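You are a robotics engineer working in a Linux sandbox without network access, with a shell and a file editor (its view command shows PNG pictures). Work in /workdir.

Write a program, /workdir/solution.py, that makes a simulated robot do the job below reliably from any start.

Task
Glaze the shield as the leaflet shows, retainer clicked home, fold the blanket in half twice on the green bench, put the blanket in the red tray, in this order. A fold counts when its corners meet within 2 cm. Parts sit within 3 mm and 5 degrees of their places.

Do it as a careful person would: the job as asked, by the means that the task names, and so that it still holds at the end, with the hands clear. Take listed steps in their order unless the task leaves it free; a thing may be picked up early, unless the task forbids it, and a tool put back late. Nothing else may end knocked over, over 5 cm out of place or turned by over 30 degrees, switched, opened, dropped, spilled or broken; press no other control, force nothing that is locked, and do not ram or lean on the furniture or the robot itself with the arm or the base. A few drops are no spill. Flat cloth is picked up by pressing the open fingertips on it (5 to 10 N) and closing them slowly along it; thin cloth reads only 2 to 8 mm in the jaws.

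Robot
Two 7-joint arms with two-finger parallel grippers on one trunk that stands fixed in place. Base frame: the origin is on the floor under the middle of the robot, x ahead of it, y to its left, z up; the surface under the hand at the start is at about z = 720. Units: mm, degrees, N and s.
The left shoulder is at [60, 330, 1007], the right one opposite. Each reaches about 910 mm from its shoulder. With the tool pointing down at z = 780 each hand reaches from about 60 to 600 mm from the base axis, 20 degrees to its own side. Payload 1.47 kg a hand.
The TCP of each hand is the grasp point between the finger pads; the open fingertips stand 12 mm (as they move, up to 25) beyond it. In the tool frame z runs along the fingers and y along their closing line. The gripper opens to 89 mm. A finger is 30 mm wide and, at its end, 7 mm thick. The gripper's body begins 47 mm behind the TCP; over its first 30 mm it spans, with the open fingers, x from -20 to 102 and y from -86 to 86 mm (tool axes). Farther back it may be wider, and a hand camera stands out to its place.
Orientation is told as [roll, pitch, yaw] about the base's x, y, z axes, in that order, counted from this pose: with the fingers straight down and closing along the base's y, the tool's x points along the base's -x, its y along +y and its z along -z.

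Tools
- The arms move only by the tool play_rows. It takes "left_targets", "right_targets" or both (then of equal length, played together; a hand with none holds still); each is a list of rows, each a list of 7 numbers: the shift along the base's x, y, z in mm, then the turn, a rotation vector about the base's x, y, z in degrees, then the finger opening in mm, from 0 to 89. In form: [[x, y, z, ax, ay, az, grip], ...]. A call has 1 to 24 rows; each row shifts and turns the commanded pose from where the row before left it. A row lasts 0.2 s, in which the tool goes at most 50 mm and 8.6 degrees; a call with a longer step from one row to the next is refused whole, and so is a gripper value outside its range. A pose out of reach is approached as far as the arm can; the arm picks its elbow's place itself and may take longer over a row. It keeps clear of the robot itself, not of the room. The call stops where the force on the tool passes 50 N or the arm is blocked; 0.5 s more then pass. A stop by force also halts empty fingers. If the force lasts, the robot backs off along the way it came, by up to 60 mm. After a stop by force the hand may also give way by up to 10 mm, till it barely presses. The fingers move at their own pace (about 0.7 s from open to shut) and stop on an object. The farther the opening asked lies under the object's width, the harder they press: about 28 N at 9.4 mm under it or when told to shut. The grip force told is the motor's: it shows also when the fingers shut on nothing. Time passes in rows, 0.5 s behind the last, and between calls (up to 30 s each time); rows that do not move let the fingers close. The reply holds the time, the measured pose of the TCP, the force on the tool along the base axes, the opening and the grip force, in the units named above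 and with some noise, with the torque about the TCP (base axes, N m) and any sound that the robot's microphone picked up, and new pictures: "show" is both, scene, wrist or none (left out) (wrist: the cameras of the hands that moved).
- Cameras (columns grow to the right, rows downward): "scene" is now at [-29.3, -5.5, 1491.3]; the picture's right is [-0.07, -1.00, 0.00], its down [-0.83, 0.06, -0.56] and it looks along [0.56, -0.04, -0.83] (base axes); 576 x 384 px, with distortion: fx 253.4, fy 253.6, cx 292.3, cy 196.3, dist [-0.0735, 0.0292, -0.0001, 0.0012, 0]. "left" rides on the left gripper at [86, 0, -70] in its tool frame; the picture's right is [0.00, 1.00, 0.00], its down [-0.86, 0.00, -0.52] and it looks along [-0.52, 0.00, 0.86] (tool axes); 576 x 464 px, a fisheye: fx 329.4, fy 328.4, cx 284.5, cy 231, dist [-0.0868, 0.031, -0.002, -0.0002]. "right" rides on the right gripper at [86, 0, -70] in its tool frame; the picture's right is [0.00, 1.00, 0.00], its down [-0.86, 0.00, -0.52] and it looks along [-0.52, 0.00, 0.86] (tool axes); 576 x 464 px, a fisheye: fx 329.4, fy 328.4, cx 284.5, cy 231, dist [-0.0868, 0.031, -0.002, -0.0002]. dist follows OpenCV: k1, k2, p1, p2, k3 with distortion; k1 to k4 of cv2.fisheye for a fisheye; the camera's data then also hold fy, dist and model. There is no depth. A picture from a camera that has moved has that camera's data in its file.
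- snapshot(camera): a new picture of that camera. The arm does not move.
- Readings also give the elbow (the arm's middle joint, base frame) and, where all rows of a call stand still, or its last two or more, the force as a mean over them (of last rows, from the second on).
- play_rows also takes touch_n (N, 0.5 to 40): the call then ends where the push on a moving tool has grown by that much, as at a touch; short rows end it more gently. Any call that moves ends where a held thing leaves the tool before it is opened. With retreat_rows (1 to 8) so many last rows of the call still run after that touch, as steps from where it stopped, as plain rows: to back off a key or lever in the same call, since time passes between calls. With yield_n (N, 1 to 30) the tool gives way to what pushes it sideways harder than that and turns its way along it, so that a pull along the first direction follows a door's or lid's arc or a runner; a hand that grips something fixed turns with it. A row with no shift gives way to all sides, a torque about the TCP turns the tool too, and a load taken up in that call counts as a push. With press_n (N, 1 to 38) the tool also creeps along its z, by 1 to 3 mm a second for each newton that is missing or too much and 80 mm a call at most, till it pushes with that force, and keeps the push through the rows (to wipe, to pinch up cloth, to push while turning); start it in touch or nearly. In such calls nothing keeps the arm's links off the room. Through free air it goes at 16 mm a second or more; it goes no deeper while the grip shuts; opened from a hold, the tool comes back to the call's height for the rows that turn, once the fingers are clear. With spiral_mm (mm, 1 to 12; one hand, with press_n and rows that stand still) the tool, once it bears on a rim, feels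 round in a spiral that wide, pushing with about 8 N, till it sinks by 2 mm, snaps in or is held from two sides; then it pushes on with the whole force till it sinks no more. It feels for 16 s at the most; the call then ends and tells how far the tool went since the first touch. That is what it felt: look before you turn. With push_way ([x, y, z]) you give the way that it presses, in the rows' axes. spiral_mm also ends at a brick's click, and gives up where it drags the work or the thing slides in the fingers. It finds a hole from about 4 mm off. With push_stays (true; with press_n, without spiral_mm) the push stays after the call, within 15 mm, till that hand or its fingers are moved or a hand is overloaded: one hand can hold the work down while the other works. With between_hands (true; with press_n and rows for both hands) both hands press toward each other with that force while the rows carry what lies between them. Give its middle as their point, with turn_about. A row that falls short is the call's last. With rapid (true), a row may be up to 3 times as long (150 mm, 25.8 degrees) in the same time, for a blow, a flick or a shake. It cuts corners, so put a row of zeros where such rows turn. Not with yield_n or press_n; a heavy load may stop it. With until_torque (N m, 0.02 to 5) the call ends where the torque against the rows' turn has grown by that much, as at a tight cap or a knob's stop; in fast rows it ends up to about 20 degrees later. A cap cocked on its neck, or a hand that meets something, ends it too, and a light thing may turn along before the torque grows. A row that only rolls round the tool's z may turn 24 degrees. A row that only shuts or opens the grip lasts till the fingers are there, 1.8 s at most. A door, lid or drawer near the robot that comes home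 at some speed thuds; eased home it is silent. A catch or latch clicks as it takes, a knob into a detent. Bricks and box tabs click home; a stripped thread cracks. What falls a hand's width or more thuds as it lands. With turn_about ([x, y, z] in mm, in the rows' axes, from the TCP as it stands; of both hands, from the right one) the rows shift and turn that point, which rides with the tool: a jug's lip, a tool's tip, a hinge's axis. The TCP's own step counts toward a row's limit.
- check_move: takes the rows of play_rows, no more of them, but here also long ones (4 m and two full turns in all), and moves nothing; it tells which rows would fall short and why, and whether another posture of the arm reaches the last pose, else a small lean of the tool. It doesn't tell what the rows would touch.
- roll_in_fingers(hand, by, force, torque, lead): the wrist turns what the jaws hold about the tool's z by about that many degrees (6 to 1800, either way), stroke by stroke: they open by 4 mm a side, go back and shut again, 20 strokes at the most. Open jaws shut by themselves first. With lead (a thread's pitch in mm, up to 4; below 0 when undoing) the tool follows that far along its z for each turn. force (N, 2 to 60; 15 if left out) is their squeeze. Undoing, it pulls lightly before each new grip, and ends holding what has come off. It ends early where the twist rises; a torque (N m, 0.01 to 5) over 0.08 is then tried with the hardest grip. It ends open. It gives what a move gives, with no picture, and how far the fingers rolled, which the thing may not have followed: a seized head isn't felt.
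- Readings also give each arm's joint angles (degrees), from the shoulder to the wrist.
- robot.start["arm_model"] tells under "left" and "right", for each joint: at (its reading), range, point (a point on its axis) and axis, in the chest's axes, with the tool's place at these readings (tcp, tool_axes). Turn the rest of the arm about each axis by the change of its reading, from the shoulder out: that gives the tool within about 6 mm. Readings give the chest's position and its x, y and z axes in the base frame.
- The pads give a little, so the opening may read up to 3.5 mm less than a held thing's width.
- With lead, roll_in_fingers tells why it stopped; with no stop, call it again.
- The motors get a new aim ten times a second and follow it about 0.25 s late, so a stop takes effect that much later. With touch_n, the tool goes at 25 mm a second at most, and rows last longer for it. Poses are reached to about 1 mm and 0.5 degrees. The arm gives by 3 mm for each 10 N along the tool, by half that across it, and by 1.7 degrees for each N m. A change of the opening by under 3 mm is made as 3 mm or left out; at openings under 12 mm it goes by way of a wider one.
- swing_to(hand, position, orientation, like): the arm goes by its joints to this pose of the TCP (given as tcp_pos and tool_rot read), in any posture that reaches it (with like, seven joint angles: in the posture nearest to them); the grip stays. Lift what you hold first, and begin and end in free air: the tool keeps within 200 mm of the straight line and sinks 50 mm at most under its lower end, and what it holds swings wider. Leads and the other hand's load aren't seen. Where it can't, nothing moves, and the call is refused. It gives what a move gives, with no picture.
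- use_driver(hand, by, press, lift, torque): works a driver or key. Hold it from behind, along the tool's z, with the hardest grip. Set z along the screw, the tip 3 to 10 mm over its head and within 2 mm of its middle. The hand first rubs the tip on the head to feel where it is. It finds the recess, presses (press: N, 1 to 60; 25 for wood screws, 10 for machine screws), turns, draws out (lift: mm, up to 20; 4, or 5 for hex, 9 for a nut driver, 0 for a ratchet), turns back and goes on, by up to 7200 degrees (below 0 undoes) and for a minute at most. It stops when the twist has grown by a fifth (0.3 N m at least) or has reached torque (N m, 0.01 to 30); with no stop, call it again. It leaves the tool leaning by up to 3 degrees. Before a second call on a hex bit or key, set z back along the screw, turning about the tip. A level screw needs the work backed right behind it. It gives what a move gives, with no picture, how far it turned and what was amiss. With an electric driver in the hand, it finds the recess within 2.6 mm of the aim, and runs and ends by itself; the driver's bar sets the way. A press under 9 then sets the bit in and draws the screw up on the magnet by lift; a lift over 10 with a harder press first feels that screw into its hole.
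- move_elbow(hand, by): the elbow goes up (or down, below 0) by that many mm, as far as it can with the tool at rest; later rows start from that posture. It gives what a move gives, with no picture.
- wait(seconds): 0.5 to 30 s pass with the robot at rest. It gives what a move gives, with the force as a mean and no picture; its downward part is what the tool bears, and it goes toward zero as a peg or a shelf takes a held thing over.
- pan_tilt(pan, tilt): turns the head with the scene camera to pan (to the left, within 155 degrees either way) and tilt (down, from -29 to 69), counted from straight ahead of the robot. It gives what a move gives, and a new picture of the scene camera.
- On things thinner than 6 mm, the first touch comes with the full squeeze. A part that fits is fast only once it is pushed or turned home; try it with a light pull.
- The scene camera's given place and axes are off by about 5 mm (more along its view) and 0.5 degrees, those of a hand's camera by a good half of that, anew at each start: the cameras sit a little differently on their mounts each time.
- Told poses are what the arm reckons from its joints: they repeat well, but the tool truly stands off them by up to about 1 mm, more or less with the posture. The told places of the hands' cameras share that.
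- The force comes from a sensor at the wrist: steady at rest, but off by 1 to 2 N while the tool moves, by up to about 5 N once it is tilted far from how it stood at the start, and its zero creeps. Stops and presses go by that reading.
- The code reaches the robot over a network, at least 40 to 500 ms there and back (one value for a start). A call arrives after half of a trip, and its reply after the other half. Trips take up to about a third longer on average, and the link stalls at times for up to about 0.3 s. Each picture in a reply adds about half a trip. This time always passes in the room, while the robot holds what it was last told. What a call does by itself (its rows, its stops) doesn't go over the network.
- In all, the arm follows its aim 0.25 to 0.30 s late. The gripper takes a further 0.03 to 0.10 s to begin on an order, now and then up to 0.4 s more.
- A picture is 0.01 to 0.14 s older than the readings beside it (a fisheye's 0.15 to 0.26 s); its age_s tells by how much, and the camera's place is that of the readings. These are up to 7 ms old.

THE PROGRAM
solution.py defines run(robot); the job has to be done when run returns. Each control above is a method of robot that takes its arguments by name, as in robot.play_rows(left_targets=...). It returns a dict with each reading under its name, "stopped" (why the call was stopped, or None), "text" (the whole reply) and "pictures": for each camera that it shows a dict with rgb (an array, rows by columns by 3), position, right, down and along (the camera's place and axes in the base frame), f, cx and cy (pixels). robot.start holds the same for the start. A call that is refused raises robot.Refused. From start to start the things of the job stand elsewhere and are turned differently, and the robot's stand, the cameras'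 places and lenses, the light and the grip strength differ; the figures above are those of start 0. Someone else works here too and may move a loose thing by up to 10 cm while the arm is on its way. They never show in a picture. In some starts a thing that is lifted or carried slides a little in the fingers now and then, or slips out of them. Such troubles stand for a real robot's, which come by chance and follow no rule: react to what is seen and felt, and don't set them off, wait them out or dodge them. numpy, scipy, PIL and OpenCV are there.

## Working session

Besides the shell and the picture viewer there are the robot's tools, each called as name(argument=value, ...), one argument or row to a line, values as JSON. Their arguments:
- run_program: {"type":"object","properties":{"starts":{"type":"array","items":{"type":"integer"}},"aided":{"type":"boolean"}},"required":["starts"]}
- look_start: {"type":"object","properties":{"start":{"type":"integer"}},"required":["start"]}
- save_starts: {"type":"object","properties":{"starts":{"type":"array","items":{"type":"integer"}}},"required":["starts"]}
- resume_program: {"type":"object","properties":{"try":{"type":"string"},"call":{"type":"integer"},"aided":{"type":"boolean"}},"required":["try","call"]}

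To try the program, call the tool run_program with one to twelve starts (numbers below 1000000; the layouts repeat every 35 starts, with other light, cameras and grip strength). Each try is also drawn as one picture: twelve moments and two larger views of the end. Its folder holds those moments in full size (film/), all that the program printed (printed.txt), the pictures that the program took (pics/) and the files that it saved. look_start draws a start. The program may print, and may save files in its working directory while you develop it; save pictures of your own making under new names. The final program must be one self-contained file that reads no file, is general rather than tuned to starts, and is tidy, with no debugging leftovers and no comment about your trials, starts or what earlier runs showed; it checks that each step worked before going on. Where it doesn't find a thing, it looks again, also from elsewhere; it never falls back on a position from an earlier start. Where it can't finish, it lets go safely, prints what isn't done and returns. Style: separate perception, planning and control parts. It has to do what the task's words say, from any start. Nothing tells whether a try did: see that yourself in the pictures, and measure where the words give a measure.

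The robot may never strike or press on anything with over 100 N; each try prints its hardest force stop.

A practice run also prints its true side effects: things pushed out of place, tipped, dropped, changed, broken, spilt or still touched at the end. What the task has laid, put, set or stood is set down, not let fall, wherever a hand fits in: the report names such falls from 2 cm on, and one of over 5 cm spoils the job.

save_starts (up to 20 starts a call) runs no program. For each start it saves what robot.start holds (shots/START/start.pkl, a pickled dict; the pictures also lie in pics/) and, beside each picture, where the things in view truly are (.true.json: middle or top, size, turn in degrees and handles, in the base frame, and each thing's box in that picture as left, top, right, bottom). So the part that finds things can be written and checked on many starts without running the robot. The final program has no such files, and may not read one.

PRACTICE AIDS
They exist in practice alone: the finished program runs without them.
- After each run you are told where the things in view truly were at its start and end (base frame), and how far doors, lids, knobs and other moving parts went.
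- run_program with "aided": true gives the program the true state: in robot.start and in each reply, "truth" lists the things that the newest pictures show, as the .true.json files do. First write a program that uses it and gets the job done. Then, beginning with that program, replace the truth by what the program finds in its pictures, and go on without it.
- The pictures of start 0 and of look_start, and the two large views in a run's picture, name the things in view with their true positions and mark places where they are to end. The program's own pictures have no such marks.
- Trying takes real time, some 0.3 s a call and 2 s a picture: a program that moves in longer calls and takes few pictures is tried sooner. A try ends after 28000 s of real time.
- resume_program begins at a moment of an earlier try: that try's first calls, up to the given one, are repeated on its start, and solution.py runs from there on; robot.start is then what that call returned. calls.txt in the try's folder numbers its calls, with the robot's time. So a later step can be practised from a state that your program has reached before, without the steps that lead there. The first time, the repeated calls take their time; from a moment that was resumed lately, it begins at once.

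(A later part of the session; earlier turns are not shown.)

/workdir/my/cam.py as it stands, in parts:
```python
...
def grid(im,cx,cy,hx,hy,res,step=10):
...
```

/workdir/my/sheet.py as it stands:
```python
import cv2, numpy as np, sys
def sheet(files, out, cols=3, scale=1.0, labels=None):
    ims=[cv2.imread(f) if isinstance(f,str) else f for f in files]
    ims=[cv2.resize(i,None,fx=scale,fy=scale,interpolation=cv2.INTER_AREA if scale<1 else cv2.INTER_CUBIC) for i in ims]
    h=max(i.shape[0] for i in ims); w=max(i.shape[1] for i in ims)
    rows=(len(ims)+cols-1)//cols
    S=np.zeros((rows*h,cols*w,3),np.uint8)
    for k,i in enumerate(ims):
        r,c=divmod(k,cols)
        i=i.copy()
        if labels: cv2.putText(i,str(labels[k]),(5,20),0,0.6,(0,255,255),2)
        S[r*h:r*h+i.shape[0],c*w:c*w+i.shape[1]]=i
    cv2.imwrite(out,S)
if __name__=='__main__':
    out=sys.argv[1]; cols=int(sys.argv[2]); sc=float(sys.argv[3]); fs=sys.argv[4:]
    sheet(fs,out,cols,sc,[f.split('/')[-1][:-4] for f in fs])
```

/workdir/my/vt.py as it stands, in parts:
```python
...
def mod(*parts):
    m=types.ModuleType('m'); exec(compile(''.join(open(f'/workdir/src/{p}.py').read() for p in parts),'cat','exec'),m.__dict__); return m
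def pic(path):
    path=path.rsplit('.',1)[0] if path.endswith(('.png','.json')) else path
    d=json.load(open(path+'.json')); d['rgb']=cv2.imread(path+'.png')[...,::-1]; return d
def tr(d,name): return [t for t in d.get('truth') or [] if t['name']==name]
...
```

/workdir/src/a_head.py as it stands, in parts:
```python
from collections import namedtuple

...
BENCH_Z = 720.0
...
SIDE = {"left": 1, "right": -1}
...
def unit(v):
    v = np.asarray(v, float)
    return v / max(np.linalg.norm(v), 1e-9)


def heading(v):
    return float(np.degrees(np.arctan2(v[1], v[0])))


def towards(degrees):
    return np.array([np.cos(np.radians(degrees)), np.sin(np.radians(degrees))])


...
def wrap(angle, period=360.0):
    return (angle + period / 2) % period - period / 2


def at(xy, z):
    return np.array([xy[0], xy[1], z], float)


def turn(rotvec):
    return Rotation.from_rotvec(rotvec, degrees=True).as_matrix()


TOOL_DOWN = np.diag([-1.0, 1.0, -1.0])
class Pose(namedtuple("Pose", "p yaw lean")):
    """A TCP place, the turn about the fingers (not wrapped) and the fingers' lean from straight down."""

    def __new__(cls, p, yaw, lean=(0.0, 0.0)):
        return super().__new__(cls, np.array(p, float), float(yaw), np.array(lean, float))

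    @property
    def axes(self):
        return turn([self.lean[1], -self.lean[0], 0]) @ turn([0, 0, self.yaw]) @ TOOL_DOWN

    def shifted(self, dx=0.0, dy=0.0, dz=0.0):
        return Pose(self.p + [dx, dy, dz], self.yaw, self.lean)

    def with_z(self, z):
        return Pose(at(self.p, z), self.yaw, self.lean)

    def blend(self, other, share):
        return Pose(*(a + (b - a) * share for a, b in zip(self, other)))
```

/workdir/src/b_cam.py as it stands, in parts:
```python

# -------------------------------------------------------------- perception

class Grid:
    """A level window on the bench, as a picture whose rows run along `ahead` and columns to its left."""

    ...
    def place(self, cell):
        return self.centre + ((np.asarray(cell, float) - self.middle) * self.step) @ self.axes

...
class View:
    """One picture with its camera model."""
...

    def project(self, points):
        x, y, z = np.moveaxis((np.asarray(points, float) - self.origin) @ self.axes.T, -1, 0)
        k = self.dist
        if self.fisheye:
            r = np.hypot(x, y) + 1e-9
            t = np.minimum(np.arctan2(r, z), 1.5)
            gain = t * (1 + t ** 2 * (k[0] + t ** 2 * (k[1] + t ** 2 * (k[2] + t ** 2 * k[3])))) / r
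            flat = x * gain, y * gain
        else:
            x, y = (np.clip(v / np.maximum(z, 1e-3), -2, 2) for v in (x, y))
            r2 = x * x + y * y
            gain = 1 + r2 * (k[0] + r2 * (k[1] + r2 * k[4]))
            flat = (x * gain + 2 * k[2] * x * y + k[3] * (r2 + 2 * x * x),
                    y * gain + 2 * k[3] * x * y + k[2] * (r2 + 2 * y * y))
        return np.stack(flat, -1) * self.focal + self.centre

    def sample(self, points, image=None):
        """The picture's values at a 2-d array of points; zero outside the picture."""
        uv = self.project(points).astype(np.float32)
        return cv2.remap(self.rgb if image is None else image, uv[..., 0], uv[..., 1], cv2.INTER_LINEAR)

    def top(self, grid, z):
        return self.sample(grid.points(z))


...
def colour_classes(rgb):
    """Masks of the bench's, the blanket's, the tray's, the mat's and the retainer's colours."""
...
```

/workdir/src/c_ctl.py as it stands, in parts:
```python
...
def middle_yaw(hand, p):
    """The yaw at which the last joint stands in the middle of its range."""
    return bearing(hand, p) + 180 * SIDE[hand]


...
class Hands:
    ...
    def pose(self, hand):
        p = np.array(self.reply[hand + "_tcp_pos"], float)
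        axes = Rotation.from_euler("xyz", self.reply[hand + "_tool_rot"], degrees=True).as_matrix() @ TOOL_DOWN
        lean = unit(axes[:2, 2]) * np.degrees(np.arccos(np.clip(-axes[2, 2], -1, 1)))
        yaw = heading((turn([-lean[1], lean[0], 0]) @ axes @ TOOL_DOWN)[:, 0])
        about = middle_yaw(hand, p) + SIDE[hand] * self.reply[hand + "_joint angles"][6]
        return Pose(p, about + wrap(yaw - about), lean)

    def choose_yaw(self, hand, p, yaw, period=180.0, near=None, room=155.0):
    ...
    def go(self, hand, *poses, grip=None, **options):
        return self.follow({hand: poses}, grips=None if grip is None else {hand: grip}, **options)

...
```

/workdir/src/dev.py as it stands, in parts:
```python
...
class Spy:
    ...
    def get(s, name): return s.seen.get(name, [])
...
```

View /workdir/my/a.png

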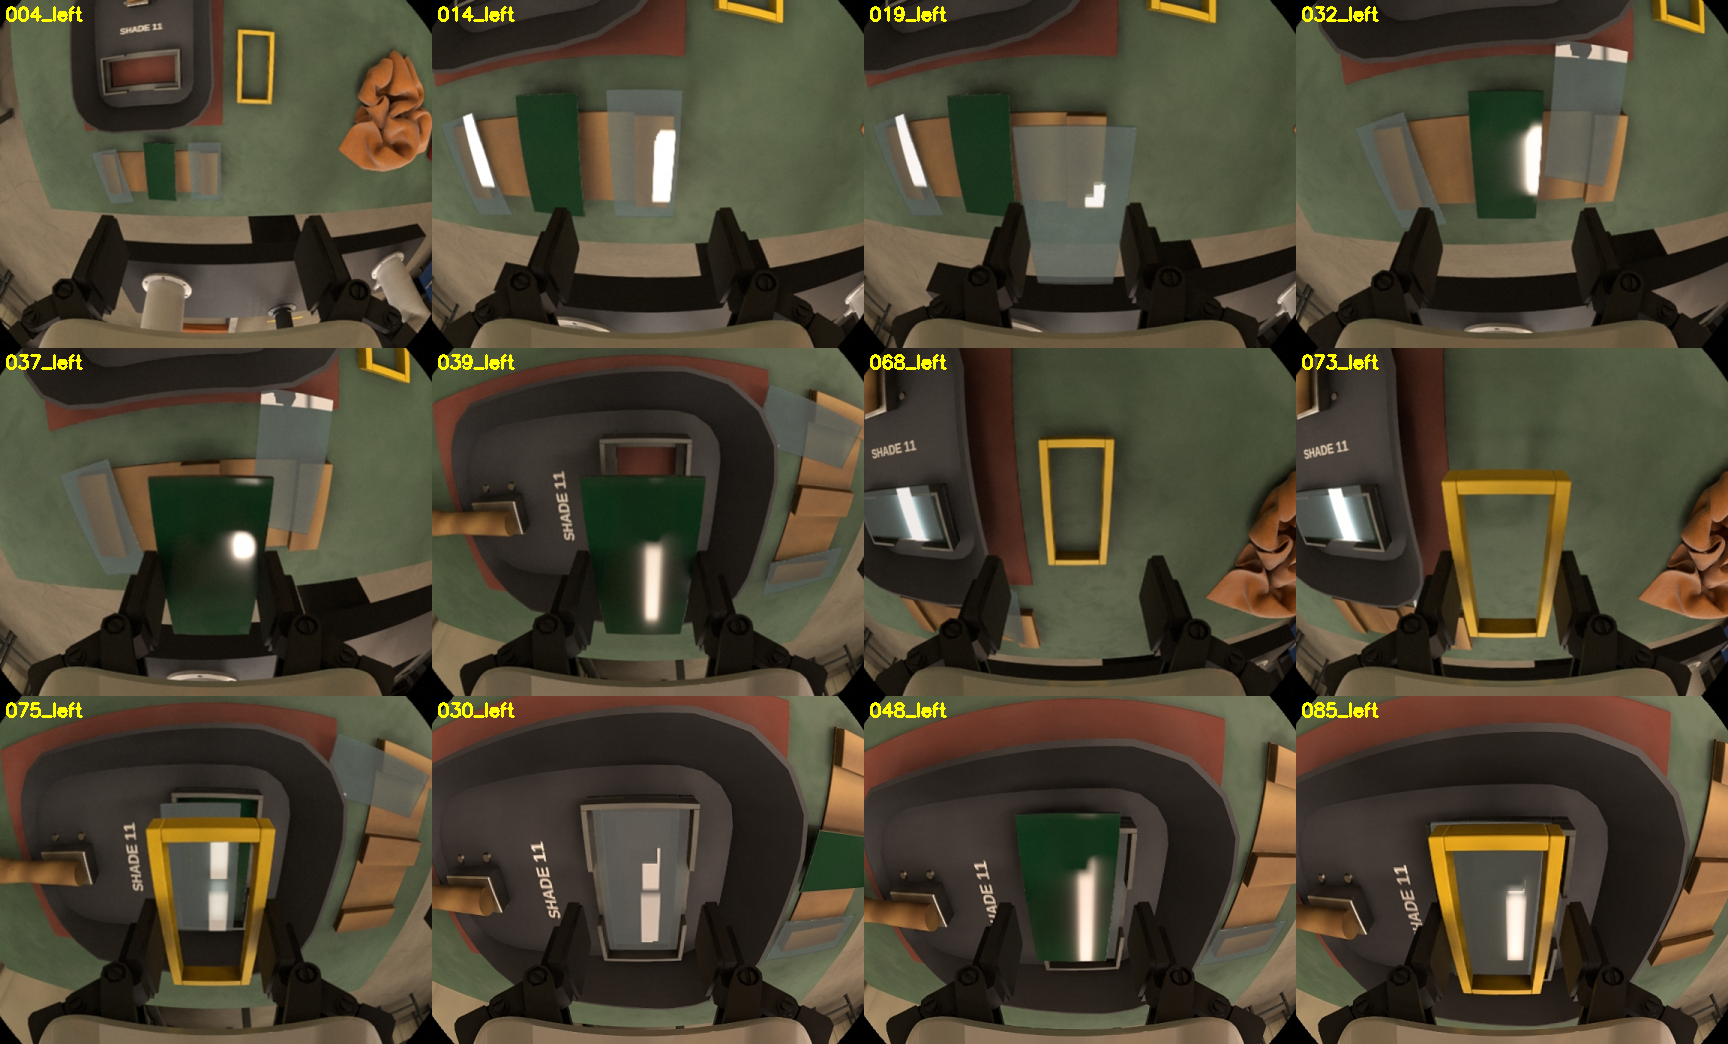

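```bash
cd /workdir
cat > my/t1.py <<'E'
from vt import *
m=mod('a_head','b_cam')
np.set_printoptions(precision=2,suppress=True,linewidth=200)
def col(v,p,r=3):
    g=m.Grid(p,r,1.0); return np.median(v.top(g,p[2]).reshape(-1,3),0)
for s in range(6):
    R=f'/workdir/runs/008_start{s}/v/'
    d=pic(R+'004_left'); v=m.View(d); c=m.colour_classes(v.rgb); b=np.median(v.rgb[c['bench']],0)
    S=np.array(tr(d,'hand shield')[0]['centre'])
    out={'bench':b}
    d2=pic(R+'014_left'); v2=m.View(d2); out['bench2']=np.median(v2.rgb[m.colour_classes(v2.rgb)['bench']],0)/b
    cv=sorted(tr(d,'cover lens'),key=lambda t:t['centre'][1])[0]; C=np.array(cv['centre'])
    out['cov/wood']=col(v2,C+[0,10,0])/b; out['cov/bench']=col(v2,C+[-48,5,0])/b
    out['wood']=col(v2,C+[0,42,-6])/b
    out['filter']=col(v2,np.array(tr(d,'filter lens')[0]['centre'])+[10,10,0])/b
    v3=m.View(pic(R+'010_left')); out['floor']=col(v3,S+[-60,40,-14])/b; out['wall']=col(v3,S+[-160,0,10])/b; out['window']=col(v3,S+[-98,0,-20])/b
    v4=m.View(pic(R+'021_left')); out['cov/dark']=np.median(v4.rgb[200:215,215:230].reshape(-1,3),0)/b
    v5=m.View(pic(R+'073_left')); y=m.colour_classes(v5.rgb)['yellow']; out['yellow']=np.median(v5.rgb[y],0)/b if y.any() else b*0
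    print(s,' '.join(f'{k}{v}' for k,v in out.items()))
E
cd my && python3 t1.py
```

```text
0 bench[83. 94. 73.] bench2[1.07 1.06 1.04] cov/wood[1.4  1.27 1.51] cov/bench[1.31 1.35 1.63] wood[1.75 1.16 1.03] filter[0.49 0.72 0.65] floor[0.64 0.53 0.64] wall[0.34 0.28 0.3 ] window[1.15 0.59 0.58] cov/dark[0.96 0.93 1.18] yellow[1.77 1.23 0.38]
1 bench[109. 115.  85.] bench2[0.89 0.88 0.87] cov/wood[1.28 1.02 1.12] cov/bench[1.12 1.14 1.37] wood[1.79 1.22 1.01] filter[0.34 0.56 0.45] floor[0.55 0.45 0.54] wall[0.34 0.27 0.3 ] window[1.07 0.53 0.53] cov/dark[0.83 0.79 1.01] yellow[1.5  1.01 0.39]
2 bench[91. 97. 74.] bench2[0.91 0.92 0.91] cov/wood[1.11 0.98 1.18] cov/bench[1.05 1.04 1.28] wood[0.85 0.53 0.41] filter[0.3  0.5  0.39] floor[0.58 0.47 0.57] wall[0.33 0.26 0.28] window[0.97 0.48 0.48] cov/dark[0.96 0.92 1.19] yellow[2.21 1.56 0.68]
3 bench[82. 91. 68.] bench2[1.05 1.04 1.04] cov/wood[1.23 1.   1.13] cov/bench[1.25 1.07 1.24] wood[1.34 0.86 0.68] filter[0.35 0.57 0.45] floor[0.55 0.45 0.54] wall[0.3  0.23 0.26] window[0.89 0.42 0.41] cov/dark[0.93 0.89 1.15] yellow[1.34 0.9  0.31]
4 bench[103. 114.  87.] bench2[0.88 0.87 0.86] cov/wood[0.99 0.82 0.92] cov/bench[0.99 1.   1.22] wood[1.22 0.79 0.63] filter[0.35 0.53 0.47] floor[0.63 0.52 0.63] wall[0.35 0.28 0.32] window[0.95 0.48 0.48] cov/dark[0.97 0.93 1.2 ] yellow[1.68 1.17 0.41]
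5 bench[89. 97. 71.] bench2[0.99 0.97 0.97] cov/wood[1.24 1.09 1.29] cov/bench[1.18 1.18 1.44] wood[1.21 0.79 0.69] filter[0.32 0.58 0.45] floor[0.61 0.5  0.6 ] wall[0.35 0.28 0.31] window[1.11 0.55 0.54] cov/dark[0.75 0.73 0.77] yellow[1.52 1.02 0.39]
```

```bash
cd /workdir && python3 - <<'E'
s=open('src/b_cam.py').read()
s=s.replace('''    def project(self, points):''','''    def remounted(self, mount):
        """The same picture from a camera shifted (mm) and turned (degrees) along its own axes."""
        other = copy.copy(self)
        other.origin, other.axes = self.origin + mount[:3] @ self.axes, turn(mount[3:]) @ self.axes
        return other

    def project(self, points):''')
open('src/b_cam.py','w').write(s)
s=open('src/a_head.py').read()
s=s.replace('from collections import namedtuple','import copy\nimport itertools\nfrom collections import namedtuple')
s=s.replace('''    @property
    def axes(self):
        return turn([self.lean[1], -self.lean[0], 0]) @ turn([0, 0, self.yaw]) @ TOOL_DOWN
''','''    @classmethod
    def of(cls, p, axes, near_yaw):
        lean = unit(axes[:2, 2]) * np.degrees(np.arccos(np.clip(-axes[2, 2], -1, 1)))
        yaw = heading((turn([-lean[1], lean[0], 0]) @ axes @ TOOL_DOWN)[:, 0])
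        return cls(p, near_yaw + wrap(yaw - near_yaw), lean)

    @property
    def axes(self):
        return turn([self.lean[1], -self.lean[0], 0]) @ turn([0, 0, self.yaw]) @ TOOL_DOWN
''')
s=s.replace('''

# -------------------------------------------------------------- perception''','')
s+='''

class Box(namedtuple("Box", "centre axes size")):
    """A rigid part: its middle, its axes as columns (along, across, up) and its measures."""

    @classmethod
    def level(cls, centre, yaw, size):
        return cls(np.array(centre, float), turn([0, 0, yaw]), np.array(size, float))

    @property
    def yaw(self):
        return heading(self.axes[:, 0])

    @property
    def tilt(self):
        return float(np.degrees(np.arccos(np.clip(self.axes[2, 2], -1, 1))))

    def point(self, local):
        return self.centre + np.asarray(local, float) @ self.axes.T

    def local(self, point):
        return (np.asarray(point, float) - self.centre) @ self.axes

    def changed(self, change):
        """Shifted (mm) and turned (degrees) along its own axes."""
        return Box(self.point(change[:3]), self.axes @ turn(change[3:]), self.size)

    def facing(self, yaw):
        """The same box, its long axis counted the way that lies nearer to this yaw."""
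        return self if abs(wrap(self.yaw - yaw)) <= 90 else self.changed([0, 0, 0, 0, 0, 180])
'''
open('src/a_head.py','w').write(s)
s=open('src/c_ctl.py').read()
s=s.replace('''        lean = unit(axes[:2, 2]) * np.degrees(np.arccos(np.clip(-axes[2, 2], -1, 1)))
        yaw = heading((turn([-lean[1], lean[0], 0]) @ axes @ TOOL_DOWN)[:, 0])
        about = middle_yaw(hand, p) + SIDE[hand] * self.reply[hand + "_joint angles"][6]
        return Pose(p, about + wrap(yaw - about), lean)
''','''        return Pose.of(p, axes, middle_yaw(hand, p) + SIDE[hand] * self.reply[hand + "_joint angles"][6])
''')
open('src/c_ctl.py','w').write(s)
E
head -3 src/b_cam.py
cat > src/e_parts.py <<'E'


PART_SIZE = {"cover": (108, 50, 2), "filter": (108, 50, 3), "retainer": (108, 50, 13), "pocket": (115, 57, 0)}
RIM_Z = BENCH_Z + 24.0
POCKET_DEPTH = 11.0
NOTCH = 20.0

# Each pattern is a list of rectangular bands: inner and outer distance from the part's edge, and weight.
PATTERNS = {"cover": [(-25, -1, 1.0), (2, 9, -1.0)],
            "filter": [(-25, -1, 1.0), (2, 9, -1.0)],
            "retainer": [(-7, 0, 1.0), (-25, -12, -0.5), (5, 12, -0.5)],
            "pocket": [(-3.5, 0, 1.0), (2, 10, -1.0)]}


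def ramp(value, low, high):
    return np.clip((value - low) / (high - low), 0, 1)


def bench_colour(view):
    green = colour_classes(view.rgb)["bench"]
    return np.median(view.rgb[green], 0) if green.mean() > 0.03 else None


def likeness(rgb, kind, bench):
    """How much each pixel looks like this kind of part, from 0 to 1."""
    r, g, b = np.moveaxis((cv2.GaussianBlur(rgb, (0, 0), 0.7) + 2) / (bench + 2), -1, 0)
    if kind == "cover":
        like = ramp(b, 0.68, 0.88) * ramp(b / g, 1.0, 1.1) * ramp(r / b, 1.5, 1.25)
    elif kind == "filter":
        like = ramp(g / r, 1.12, 1.35) * ramp(g, 0.12, 0.2) * ramp(g / b, 0.85, 1.0)
    elif kind == "retainer":
        like = ramp(g / b, 1.6, 2.1) * ramp(r, 0.3, 0.5)
    else:
        like = ramp(g, 0.45, 1.0)
    return like.astype(np.float32)


def match(views, kind, bench, grid, z, yaws):
    """How well the kind's pattern fits at each cell of the grid, and at which yaw."""
    seen = np.mean([view.top(grid, z, likeness(view.rgb, kind, bench)) for view in views], 0).astype(np.float32)
    half = np.array(PART_SIZE[kind][:2]) / 2
    cells = Grid((0, 0), np.hypot(*(half + 12)), grid.step, heading(grid.axes[0])).xy
    scores = []
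    for yaw in yaws:
        beyond = (np.abs(cells @ np.array([towards(yaw), towards(yaw + 90)]).T) - half).max(-1)
        kernel = 0
        for inner, outer, weight in PATTERNS[kind]:
            band = ramp(np.minimum(beyond - inner, outer - beyond), -grid.step / 2, grid.step / 2)
            kernel = kernel + weight * band / band.sum()
        scores.append(cv2.filter2D(seen, -1, kernel.astype(np.float32), borderType=cv2.BORDER_REPLICATE))
    return np.max(scores, 0), np.asarray(yaws)[np.argmax(scores, 0)]


def candidates(views, kind, bench, grid, heights, yaws=range(0, 180, 5), least=0.35):
    """Level boxes where the kind's pattern fits, the best first."""
    found = []
    for z in heights:
        score, yaw = match(views, kind, bench, grid, z, yaws)
        peaks = (score == ndimage.maximum_filter(score, int(40 / grid.step))) & (score > least)
        found += [(score[cell], Box.level(at(grid.place(cell), z), yaw[cell], PART_SIZE[kind]))
                  for cell in zip(*np.nonzero(peaks))]
    kept = []
    for score, box in sorted(found, key=lambda pair: -pair[0]):
        if all(np.linalg.norm((box.centre - other.centre)[:2]) > 35 for _, other in kept):
            kept.append((score, box))
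    return kept


def edge_marks(box, kind, eye):
    """Points on the edges that bound the box as seen from `eye`, in its own axes, with their outward ways."""
    half, eye = box.size / 2, box.local(eye)
    points, ways = [], []
    for axis, sign in itertools.product((0, 1), (-1, 1)):
        for along in np.linspace(4 - half[1 - axis], half[1 - axis] - 4, (14, 26)[axis]):
            if kind != "pocket" or axis == 0 or abs(along) > NOTCH + 3:
                point = np.array([along, along, -half[2] if sign * eye[axis] > half[axis] else half[2]])
                point[axis] = sign * half[axis]
                points.append(point)
                ways.append(sign * np.eye(3)[axis])
    return np.array(points), np.array(ways)


def find_edges(view, like, box, kind, scope, sharp):
    """Where the picture shows each mark's edge, looking `scope` mm to both sides of it."""
    marks, ways = edge_marks(box, kind, view.origin)
    pixels = view.project(box.point(marks))
    tangents = view.project(box.point(marks + np.cross([0, 0, 1], ways))) - pixels
    normals = tangents[:, ::-1] * [1, -1] / np.linalg.norm(tangents, axis=1, keepdims=True)
    scale = np.sum((view.project(box.point(marks + ways)) - pixels) * normals, 1, keepdims=True)
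    normals, steps = normals * np.sign(scale), np.arange(-30, 30.1, 0.25)
    lines = (pixels[:, None] + normals[:, None] * steps[:, None]).astype(np.float32)

    def slope(image, blur):
        profile = np.mean([cv2.remap(image, *np.moveaxis(lines + (k * tangents[:, None]).astype(np.float32), -1, 0),
                                     cv2.INTER_LINEAR, borderMode=cv2.BORDER_REPLICATE) for k in (-1.2, 0, 1.2)], 0)
        return ndimage.gaussian_filter1d(profile, 4 * blur, axis=1, order=1) * 10 * blur

    drop = -slope(like, 1.2)
    strength = np.linalg.norm(slope(view.rgb, 0.6), axis=-1) * ramp(drop, 0.02, 0.1) if sharp else drop
    nearness = np.maximum(1 - (steps / np.maximum(scope * np.abs(scale), 1.5)) ** 2, 0)
    best = np.argmax(strength * nearness ** 0.15, 1)
    height, width = like.shape
    good = (drop[np.arange(len(best)), best] > 0.12) & np.all((pixels > 4) & (pixels < (width - 4, height - 4)), 1)
    return marks, normals, pixels + normals * steps[best, None], good


def fit_box(views, kind, bench, box, slack, mount_slack=None, usable=None, scopes=(7, 4, 2, 1)):
    """Fits a box, and the camera's mount if asked, to the edges in the views.

    `slack` tells how far each of the six changes is expected to go. Returns the box, the change of the
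    mount and the share of the marks that lie on an edge."""
    slack = np.r_[slack, np.zeros(6) if mount_slack is None else mount_slack]
    free, change = slack > 0, np.zeros(12)
    likes = [likeness(view.rgb, kind, bench) for view in views]

    def misses(values, edges):
        change[free] = values
        return [np.sum((view.remounted(change[6:]).project(box.changed(change[:6]).point(marks)) - seen) * normals, 1)
                for view, (marks, normals, seen, _) in zip(views, edges)]

    for scope in scopes:
        edges = [find_edges(view.remounted(change[6:]), like, box.changed(change[:6]), kind, scope, scope <= 1)
                 for view, like in zip(views, likes)]
        marks, good = (np.concatenate([edge[k] for edge in edges]) for k in (0, 3))
        wanted = np.ones(len(marks), bool) if usable is None else usable(marks)
        noise = 0.35 * scope

        def cost(values):
            off = np.concatenate(misses(values, edges))[good & wanted] / noise
            return np.r_[np.sign(off) * np.sqrt(np.log1p(off ** 2)), 2 * values / slack[free]]

        change[free] = optimize.least_squares(cost, change[free].copy(), max_nfev=25).x
    on_edge = good & (np.abs(np.concatenate(misses(change[free].copy(), edges))) < 1.0)
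    return box.changed(change[:6]), change[6:], float(on_edge[wanted].mean())
E
python3 - <<'E'
s=open('/workdir/src/b_cam.py').read()
s=s.replace('''    def top(self, grid, z):
        return self.sample(grid.points(z))''','''    def top(self, grid, z, image=None):
        return self.sample(grid.points(z), image)''')
if 'perception' not in s: s='\n\n# -------------------------------------------------------------- perception\n'+s
open('/workdir/src/b_cam.py','w').write(s)
E
cat > my/t1.py <<'E'
from vt import *
import time
m=mod('a_head','b_cam','e_parts')
np.set_printoptions(precision=2,suppress=True,linewidth=200)
for s in range(6):
    R=f'/workdir/runs/008_start{s}/v/'
    d=pic(R+'004_left'); v=m.View(d); b=m.bench_colour(v)
    S=np.array(tr(d,'hand shield')[0]['centre'],float)
    g=m.Grid(S[:2]+[-180,-100],(200,300),2.0)
    t=time.time()
    for k,z in (('pocket',744),('cover',733),('filter',733),('retainer',727)):
        c=m.candidates([v],k,b,g,[z],least=0.25)
        print(s,k,[('%.2f'%a,(x.centre-S)[:2].astype(int).tolist(),int(x.yaw)) for a,x in c[:4]])
        if k=='pocket': P=c[0][1]
    vs=[m.View(pic(R+f+'_left')) for f in ('006','008','010','012')]
    t1=time.time()
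    box,mt,q=m.fit_box(vs,'pocket',b,P,[10,10,0,0,0,5],[3,3,3,.4,.4,.4])
    print('   fit',box.centre-S,'%.2f'%box.yaw,mt,'%.2f'%q,'%.1f %.1f s'%(t1-t,time.time()-t1))
    for x in vs:
        b2,_,q=m.fit_box([x.remounted(mt)],'pocket',b,box,[5,5,5,0,0,3],scopes=(2,1,1)); print('      ',b2.centre-box.centre,'%.2f %.2f'%(b2.yaw-box.yaw,q),end='')
    print()
E
cd my && python3 t1.py
```

```text
# -------------------------------------------------------------- perception

0 pocket [('0.55', [-102, 0], 89), ('0.38', [-26, -174], 95), ('0.32', [-58, -146], 0), ('0.30', [-52, 138], 175)]
0 cover [('0.80', [-272, 76], 0), ('0.61', [-280, -92], 175), ('0.58', [-38, -22], 89), ('0.37', [-380, -116], 85)]
0 filter [('0.95', [-264, -2], 175)]
0 retainer [('0.49', [-234, -194], 40)]
   fit [-98.83   0.51   0.  ] 89.82 [-1.32 -1.74 -2.66  0.1   0.08  0.01] 1.00 0.6 0.1 s
       [-0.03  0.07  0.24] -0.04 1.00       [ 0.05  0.03 -0.09] 0.04 1.00       [-0.08 -0.05  0.01] 0.03 1.00       [ 0.02  0.09 -0.04] 0.02 1.00
1 pocket [('0.54', [-102, 4], 89), ('0.39', [-26, -170], 95), ('0.34', [-58, -142], 0), ('0.31', [-108, -398], 85)]
1 cover [('0.78', [-272, 78], 175), ('0.61', [-274, -100], 5), ('0.54', [-36, -18], 89), ('0.34', [-380, -110], 85)]
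1 filter [('0.96', [-274, -8], 0)]
1 retainer [('0.69', [-216, -200], 175), ('0.30', [-222, -242], 175)]
   fit [-98.59  -0.58   0.  ] 90.13 [ 1.16 -1.67 -1.29  0.11 -0.31 -0.18] 1.00 0.6 0.1 s
       [-0.05  0.02  0.07] -0.03 1.00       [-0.01 -0.03 -0.19] 0.14 1.00       [ 0.01 -0.08 -0.07] 0.07 1.00       [-0.    0.02  0.31] -0.03 1.00
2 pocket [('0.55', [-100, 4], 89), ('0.35', [-26, -170], 95), ('0.30', [-58, -142], 0), ('0.30', [-38, 144], 175)]
2 cover [('0.70', [-266, -84], 0), ('0.65', [-270, 76], 175), ('0.36', [-380, -154], 89), ('0.35', [-34, 10], 89)]
2 filter [('0.97', [-264, -8], 5)]
2 retainer [('0.70', [-214, -200], 0), ('0.29', [-214, -244], 0), ('0.25', [-186, -170], 89)]
   fit [-99.29   1.59   0.  ] 90.00 [ 1.59 -0.28  2.15 -0.04 -0.15 -0.07] 1.00 0.6 0.1 s
       [-0.07 -0.1  -0.43] 0.01 1.00       [-0.04 -0.14 -0.22] -0.04 1.00       [ 0.1  -0.05  0.21] 0.01 1.00       [-0.04 -0.09  0.3 ] 0.01 1.00
3 pocket [('0.54', [-100, 4], 89), ('0.36', [-26, -170], 95), ('0.33', [-60, -140], 0), ('0.30', [-46, 142], 175)]
3 cover [('0.71', [-276, 80], 175), ('0.70', [-258, -88], 0), ('0.40', [-380, 38], 89), ('0.39', [-380, -160], 89)]
3 filter [('0.96', [-270, -6], 0)]
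3 retainer [('0.73', [-186, -200], 165), ('0.31', [-198, -242], 165)]
   fit [-99.6   0.8   0. ] 89.81 [ 2.85  0.39 -2.69  0.26 -0.11  0.02] 1.00 0.6 0.1 s
       [-0.04  0.19  0.49] 0.01 1.00       [ 0.1  -0.05 -0.02] -0.03 1.00       [ 0.01  0.06 -0.27] 0.03 1.00       [-0.02  0.02  0.13] 0.02 1.00
4 pocket [('0.54', [-98, 0], 89), ('0.37', [-66, -400], 89), ('0.36', [-26, -174], 100), ('0.31', [-58, -146], 0)]
4 cover [('0.68', [-270, 76], 0), ('0.66', [-268, -102], 0), ('0.37', [-380, -166], 89), ('0.36', [-380, 28], 89)]
4 filter [('0.95', [-276, -6], 5)]
4 retainer [('0.52', [-200, -188], 15)]
   fit [-98.37  -0.86   0.  ] 89.97 [-0.18  0.35 -0.44 -0.    0.13  0.13] 1.00 0.5 0.1 s
       [-0.08  0.09  0.08] -0.03 1.00       [ 0.1  -0.16 -0.01] 0.06 1.00       [0.02 0.02 0.21] 0.01 1.00       [0.01 0.   0.01] -0.02 1.00
5 pocket [('0.57', [-100, 4], 89), ('0.35', [-26, -170], 95), ('0.30', [-58, -146], 5), ('0.29', [-246, 38], 175)]
5 cover [('0.75', [-276, 78], 9), ('0.60', [-266, -86], 0), ('0.56', [-36, -18], 89), ('0.37', [-380, -112], 89)]
5 filter [('0.95', [-266, -12], 175)]
5 retainer [('0.80', [-96, -156], 0), ('0.31', [-96, -200], 0), ('0.25', [-66, -128], 89)]
   fit [-99.66   1.18   0.  ] 89.88 [ 0.92 -0.22 -0.94  0.05 -0.26 -0.1 ] 1.00 0.5 0.1 s
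       [-0.13  0.11  0.28] -0.05 1.00       [ 0.18 -0.08 -0.05] 0.00 1.00       [0.05 0.01 0.16] -0.00 1.00       [-0.03  0.04 -0.07] 0.02 1.00
```

```bash
cd /workdir && cat > my/t2.py <<'E'
from vt import *
import time
m=mod('a_head','b_cam','e_parts','c_ctl')
np.set_printoptions(precision=2,suppress=True,linewidth=200)
from scipy.spatial.transform import Rotation as Ro
def tool(d):
    r=d['reading']; return None
import re
def poses(s):
    out={};last=None
    for l in open(f'/workdir/runs/008_start{s}/calls.log'):
        if l.startswith('#'):
            n=int(l[1:].split()[0]); out[n]=last
        x=re.match(r'\s+l n=\d+ p(\[.*?\]) r(\[.*?\])',l)
        if x: last=(np.array(eval(x[1])),Ro.from_euler('xyz',eval(x[2]),degrees=True).as_matrix())
    return out
for s in range(6):
    R=f'/workdir/runs/008_start{s}/v/'; PO=poses(s)
    d=pic(R+'004_left'); v=m.View(d); b=m.bench_colour(v)
    S=np.array(tr(d,'hand shield')[0]['centre'],float)
    g=m.Grid(S[:2]+[-180,-100],(200,300),2.0)
    P=m.candidates([v],'pocket',b,g,[744])[0][1]
    vs=[m.View(pic(R+f+'_left')) for f in ('006','008','010','012')]
    box,mt,q=m.fit_box(vs,'pocket',b,P,[10,10,0,0,0,5],[3,3,3,.4,.4,.4])
    for k,n in (('cover',14),('filter',32),('cover',50),('retainer',68)):
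        d=pic(R+'%03d_left'%n); x=m.View(d).remounted(mt)
        z={'cover':733,'filter':733.5,'retainer':726.5}[k]
        c=m.candidates([x],k,b,m.Grid(PO[n][0],100,2.0),[z])
        if not c: print(s,k,'none'); continue
        sc,B=min(c,key=lambda p:np.linalg.norm((p[1].centre-PO[n][0])[:2]))
        F,_,q=m.fit_box([x],k,b,B,[10,10,10,10,10,10])
        t=min([t for t in d['truth'] if t['name']=={'cover':'cover lens','filter':'filter lens','retainer':'lens retainer'}[k]],key=lambda t:np.linalg.norm(F.centre-t['centre']))
        print(s,k[:3],'%.2f'%sc,(F.centre-t['centre'])[:2],'%.1f dy%.1f tilt%.1f q%.2f'%(F.centre[2],m.wrap(F.yaw-t['yaw'],180),F.tilt,q),end=' | ')
        for n2 in (n+5,n+7):
            x=m.View(pic(R+'%03d_left'%n2)).remounted(mt); p,A=PO[n2]
            B=m.Box(p+A@[0,0,-20.6 if k!='retainer' else -22.2],A,np.array(m.PART_SIZE[k],float))
            F,_,q=m.fit_box([x],k,b,B,[6,1,3,2,4,0.5],usable=lambda k:(k[:,0]<-20)|(k[:,0]>53))
            print(B.local(F.centre),Ro.from_matrix(A.T@F.axes).as_rotvec(degrees=True),'%.2f'%q,end=' ')
        print()
E
cd my && python3 t2.py
```

```text
0 cov 0.69 [0.3  0.17] 732.7 dy-0.2 tilt0.5 q0.85 | [ 0.29  0.29 -1.12] [-0.16 -0.24 -0.29] 0.93 [ 0.15 -0.23 -0.45] [-0.04  0.27 -0.13] 0.98 
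0 fil 0.65 [-1.16  0.01] 731.8 dy-0.1 tilt0.0 q0.78 | [1.56 0.33 0.12] [ 1.08  0.05 -0.2 ] 0.80 [ 0.71 -0.52  0.02] [ 0.26 -0.02 -0.31] 0.84 
0 cov 0.92 [-0.03  0.41] 732.6 dy-0.2 tilt0.4 q1.00 | [ 1.21  0.65 -0.54] [-0.24 -0.38 -0.14] 0.95 [ 1.82 -0.57  0.24] [ 0.02 -0.06 -0.12] 0.84 
0 ret 0.87 [0.54 0.2 ] 725.9 dy-0.4 tilt0.2 q1.00 | [-0.07  0.76 -1.15] [ 0.51 -0.19 -0.08] 0.91 [-0.06 -0.44 -1.29] [-0.42  0.28 -0.12] 1.00 
1 cov 0.76 [ 0.5  -0.59] 732.4 dy0.6 tilt0.5 q1.00 | [ 1.09 -0.25  1.39] [ 2.56 -3.44 -0.02] 0.86 [ 0.43 -0.26 -0.5 ] [-0.38 -0.23  0.16] 1.00 
1 fil 0.53 [-0.63 -0.57] 731.8 dy0.2 tilt0.8 q0.69 | [ 0.73  0.58 -0.41] [ 0.85  0.63 -0.06] 0.86 [-0.4  -0.43 -0.42] [ 0.08 -0.03  0.09] 0.86 
1 cov 0.91 [ 0.29 -1.01] 732.3 dy-0.1 tilt0.5 q1.00 | [ 0.22  0.37 -0.32] [ 0.28 -0.66  0.11] 0.68 [-0.04 -0.5   0.34] [-0.47 -0.07 -0.13] 0.89 
1 ret 0.63 [-2.7   1.04] 718.5 dy-0.2 tilt4.0 q0.59 | [ 0.07  0.82 -2.64] [-0.21  2.05  0.15] 0.98 [-0.09 -0.51 -1.04] [-0.11 -0.13  0.16] 1.00 
2 cov 0.78 [-0.58  1.12] 732.8 dy-0.5 tilt0.5 q0.81 | [ 1.18 -1.61 -0.43] [0.24 0.02 0.04] 0.57 [ 2.3   0.25 -0.03] [-0.03  0.36 -0.12] 1.00 
2 fil 0.78 [-0.76  0.68] 732.2 dy0.1 tilt0.3 q0.86 | [ 1.46 -1.46  0.22] [-0.48  0.71  0.01] 0.89 [2.71 1.11 3.48] [ 0.2   4.47 -0.17] 0.14 
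2 cov 0.82 [0.03 1.59] 733.0 dy0.3 tilt0.7 q1.00 | [ 0.91 -1.22 -0.25] [-0.34  0.78  0.24] 0.52 [ 1.26 -0.04  0.64] [0.14 0.16 0.17] 0.84 
2 ret 0.59 [-1.86 -0.78] 723.0 dy3.3 tilt6.6 q0.57 | [-5.94 -0.   -0.39] [-0.1  -0.34  0.03] 0.16 [0. 0. 0.] [0. 0. 0.] 0.00 
3 cov 0.74 [-1.04  0.69] 733.4 dy0.1 tilt0.0 q0.84 | [ 1.83 -0.58 -0.67] [-0.1   0.14 -0.13] 0.82 [ 1.66  1.12 -0.62] [ 0.18  0.16 -0.36] 0.98 
3 fil 0.75 [-0.82  0.59] 732.2 dy-0.2 tilt1.3 q0.81 | [ 1.32 -0.83  0.31] [-0.38  0.5  -0.16] 0.84 [0.32 1.23 0.24] [-0.41  0.4  -0.18] 0.84 
3 cov 0.79 [-0.65  0.33] 732.5 dy-0.1 tilt1.9 q0.99 | [ 1.76 -0.44 -1.28] [ 0.11 -0.34  0.  ] 0.70 [ 1.26  1.42 -0.7 ] [-0.07 -0.08 -0.18] 0.98 
3 ret 0.71 [-1.05  0.68] 725.5 dy0.2 tilt0.7 q0.71 | [ 1.58 -0.36 -1.5 ] [-0.51 -0.02 -0.07] 0.98 [ 0.59  1.06 -2.74] [ 0.05  2.31 -0.12] 0.95 
4 cov 0.83 [ 0.15 -1.29] 733.3 dy0.4 tilt0.6 q0.97 | [ 1.09  0.89 -0.97] [-0.61 -0.03  0.17] 0.84 [ 0.71 -0.31 -0.08] [-0.53 -0.1   0.21] 1.00 
4 fil 0.60 [-0.67 -1.  ] 731.3 dy0.3 tilt0.2 q0.76 | [ 1.21  1.21 -0.17] [-0.08  0.01 -0.13] 0.75 [ 0.97 -0.08 -0.22] [-0.07  0.1  -0.02] 0.75 
4 cov 0.81 [ 0.51 -0.67] 733.1 dy-0.1 tilt1.7 q0.99 | [-0.04  0.72 -0.57] [-0.13  0.39 -0.11] 0.59 [-0.12 -0.28  0.2 ] [-0.83  0.06 -0.11] 1.00 
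4 ret 0.60 [-0.59 -3.41] 723.2 dy3.2 tilt7.6 q0.61 | [ 0.48  1.14 -2.24] [-0.25  2.54 -0.06] 1.00 [ 0.47 -0.38 -2.01] [-0.18  2.45 -0.02] 0.98 
5 cov 0.76 [0.08 0.24] 733.1 dy-0.3 tilt0.1 q0.93 | [ 1.47 -1.33 -1.18] [ 0.36 -0.01 -0.04] 0.86 [-2.09  0.43 -0.37] [ 0.33  1.61 -0.07] 0.14 
5 fil 0.66 [-1.8   0.41] 731.9 dy-0.1 tilt0.6 q0.70 | [ 2.49 -1.1   0.54] [ 0.78  0.08 -0.13] 0.82 [2.55 0.61 0.68] [ 0.3   0.13 -0.15] 0.73 
5 cov 0.90 [-0.75  0.55] 732.9 dy-0.5 tilt0.8 q1.00 | [ 2.11 -1.25 -1.06] [0.3  0.18 0.14] 0.84 [ 2.07  0.66 -0.46] [ 0.3   0.31 -0.05] 0.86 
5 ret 0.64 [-1.21  0.98] 723.0 dy-0.2 tilt4.8 q0.75 | [ 2.15 -1.16 -1.55] [0.34 2.41 0.03] 0.98 [ 2.21  0.58 -1.46] [-0.2   2.53 -0.02] 0.95 
```

```bash
cd /workdir && cat > my/t3.py <<'E'
exec(open('t2.py').read().split('for s in range(6)')[0])
for s in (3,5):
    R=f'/workdir/runs/008_start{s}/v/'; PO=poses(s)
    for n in (4,6,8,10,12,14,19,21,23,37,39,73,75):
        d=pic(R+'%03d_left'%n); v=m.View(d); p,A=PO[n]; A=A@m.TOOL_DOWN
        print(s,n,p,(v.origin-p)@A,Ro.from_matrix(v.axes@A).as_euler('zxy',degrees=True), d.get('age_s'))
print({k:v for k,v in d.items() if k not in('rgb','truth')})
E
cd my && python3 t3.py
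```

```text
3 4 [505.9 315.1 999.9] [ 85.43  -0.9  -70.05] [-90.13  31.24  -0.03] 0.213
3 6 [557.4 415.  830.4] [ 87.25  -0.73 -69.9 ] [-90.08  31.14   0.07] 0.2
3 8 [558.6 414.9 830.9] [ 85.67  -0.9  -69.85] [-90.02  31.17   0.05] 0.209
3 10 [557.9 415.1 829.1] [ 85.24   0.92 -69.84] [-90.05  31.11  -0.01] 0.219
3 12 [557.3 414.9 790.1] [ 85.32   0.66 -70.16] [-90.06  31.12  -0.07] 0.201
3 14 [397.  323.1 822.7] [ 85.52  -0.78 -69.95] [-90.09  31.21  -0.07] 0.197
3 19 [397.1 322.2 822. ] [ 85.42  -0.93 -69.95] [-90.11  31.19  -0.05] 0.219
3 21 [557.8 414.6 822. ] [ 85.22   0.83 -69.85] [-90.1   31.12  -0.06] 0.228
3 23 [558.2 414.9 771.6] [ 85.22   0.83 -70.05] [-90.07  31.13  -0.06] 0.219
3 37 [385.  404.8 821.2] [ 85.25  -1.15 -70.  ] [-90.05  31.17  -0.02] 0.208
3 39 [557.6 414.8 822.6] [ 85.29   1.   -70.  ] [-90.11  31.1   -0.04] 0.218
3 73 [469.6 207.9 822.1] [ 84.82  -0.66 -69.66] [-90.03  31.21  -0.01] 0.209
3 75 [557.5 415.5 821.6] [ 85.65   0.68 -69.9 ] [-90.08  31.17  -0.09] 0.22
5 4 [506.2 215.  999.7] [ 85.72  -1.22 -70.05] [-90.16  31.08  -0.13] 0.231
5 6 [557.8 315.2 830.3] [ 87.33  -0.96 -70.06] [-90.09  31.18  -0.05] 0.222
5 8 [557.9 315.1 830.6] [ 85.53  -1.16 -69.76] [-90.06  31.11  -0.05] 0.237
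5 10 [557.7 314.6 829.4] [ 84.68   0.28 -70.15] [-90.02  31.05   0.06] 0.229
5 12 [558.3 315.7 790.1] [ 84.94   0.85 -69.6 ] [-90.03  31.06   0.08] 0.24
5 14 [388.5 226.7 822.4] [ 85.89  -1.2  -69.85] [-90.05  31.14  -0.07] 0.236
5 19 [388.8 226.8 821.6] [ 85.95  -1.3  -69.65] [-90.08  31.11  -0.02] 0.238
5 21 [443.  255.4 821.8] [ 84.99  -0.92 -70.35] [-89.98  31.08  -0.01] 0.235
5 23 [557.5 314.7 772.6] [ 84.98   0.62 -69.85] [-90.04  31.09   0.  ] 0.239
5 37 [389.6 299.1 822.3] [ 85.61  -1.05 -69.85] [-90.09  31.14   0.01] 0.221
5 39 [558.5 314.  821.7] [ 84.8    0.73 -70.  ] [-90.07  31.11   0.02] 0.216
5 73 [560.  156.5 821.7] [ 85.34  -1.35 -69.9 ] [-90.05  31.16  -0.1 ] 0.219
5 75 [558.  314.1 821.6] [ 85.08   0.55 -69.95] [-90.02  31.08   0.03] 0.224
{'position': [557.9, 228.9, 891.4], 'right': [-1.0, -0.0046, -0.0004], 'down': [-0.0041, 0.8555, 0.5178], 'along': [-0.002, 0.5178, -0.8555], 'f': 329.4, 'cx': 284.5, 'cy': 231.0, 'fy': 328.4, 'dist': [-0.0868, 0.031, -0.002, -0.0002], 'model': 'fisheye', 'age_s': 0.224, 'reading': {}}
```

```bash
cd /workdir && cat > my/gv.py <<'E'
from vt import *
def show_fit(m,x,k,b,F,scale=3,pad=25,scope=1):
    like=m.likeness(x.rgb,k,b)
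    marks,normals,seen,good=m.find_edges(x,like,F,k,scope,scope<=1)
    px=x.project(F.point(marks)); lo=np.maximum(px.min(0).astype(int)-pad,0); hi=px.max(0).astype(int)+pad
    im=np.clip(x.rgb*1.4,0,255).astype(np.uint8)[lo[1]:hi[1],lo[0]:hi[0],::-1]; im=cv2.resize(im,None,fx=scale,fy=scale,interpolation=cv2.INTER_CUBIC)
    f=lambda p:tuple(int(round(v)) for v in (p-lo+.5)*scale-.5)
    for p,q,g in zip(px,seen,good):
        cv2.circle(im,f(p),1,(255,255,0),-1)
        if g: cv2.circle(im,f(q),1,(0,0,255),-1)
    return im
E
cat > my/t3.py <<'E'
exec(open('t2.py').read().split('for s in range(6)')[0])
from gv import show_fit
ims=[]
for s,k,n in ((1,'retainer',68),(4,'retainer',68),(4,'filter',32),(5,'retainer',68)):
    R=f'/workdir/runs/008_start{s}/v/'; PO=poses(s)
    d=pic(R+'004_left'); v=m.View(d); b=m.bench_colour(v)
    S=np.array(tr(d,'hand shield')[0]['centre'],float)
    P=m.candidates([v],'pocket',b,m.Grid(S[:2]+[-180,-100],(200,300),2.0),[744])[0][1]
    box,mt,q=m.fit_box([m.View(pic(R+f+'_left')) for f in ('006','008','010','012')],'pocket',b,P,[10,10,0,0,0,5],[3,3,3,.4,.4,.4])
    x=m.View(pic(R+'%03d_left'%n)).remounted(mt)
    sc,B=m.candidates([x],k,b,m.Grid(PO[n][0],100,2.0),[{'filter':733.5,'retainer':726.5}[k]])[0]
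    F,_,q=m.fit_box([x],k,b,B,[10,10,0,0,0,10]); print(s,k,B.centre,F.centre,q)
    ims.append(show_fit(m,x,k,b,F))
sheet(ims,'/workdir/my/a.png',4)
E
cd my && python3 t3.py
```

```text
1 retainer [488.5 111.2 726.5] [488.15 110.39 726.5 ] 0.55
4 retainer [452.9 225.5 726.5] [451.56 226.4  726.5 ] 0.525
4 filter [381.1 410.4 733.5] [380.58 408.87 733.5 ] 0.65
5 retainer [560.5 156.8 726.5] [558.8 155.5 726.5] 0.4625
```

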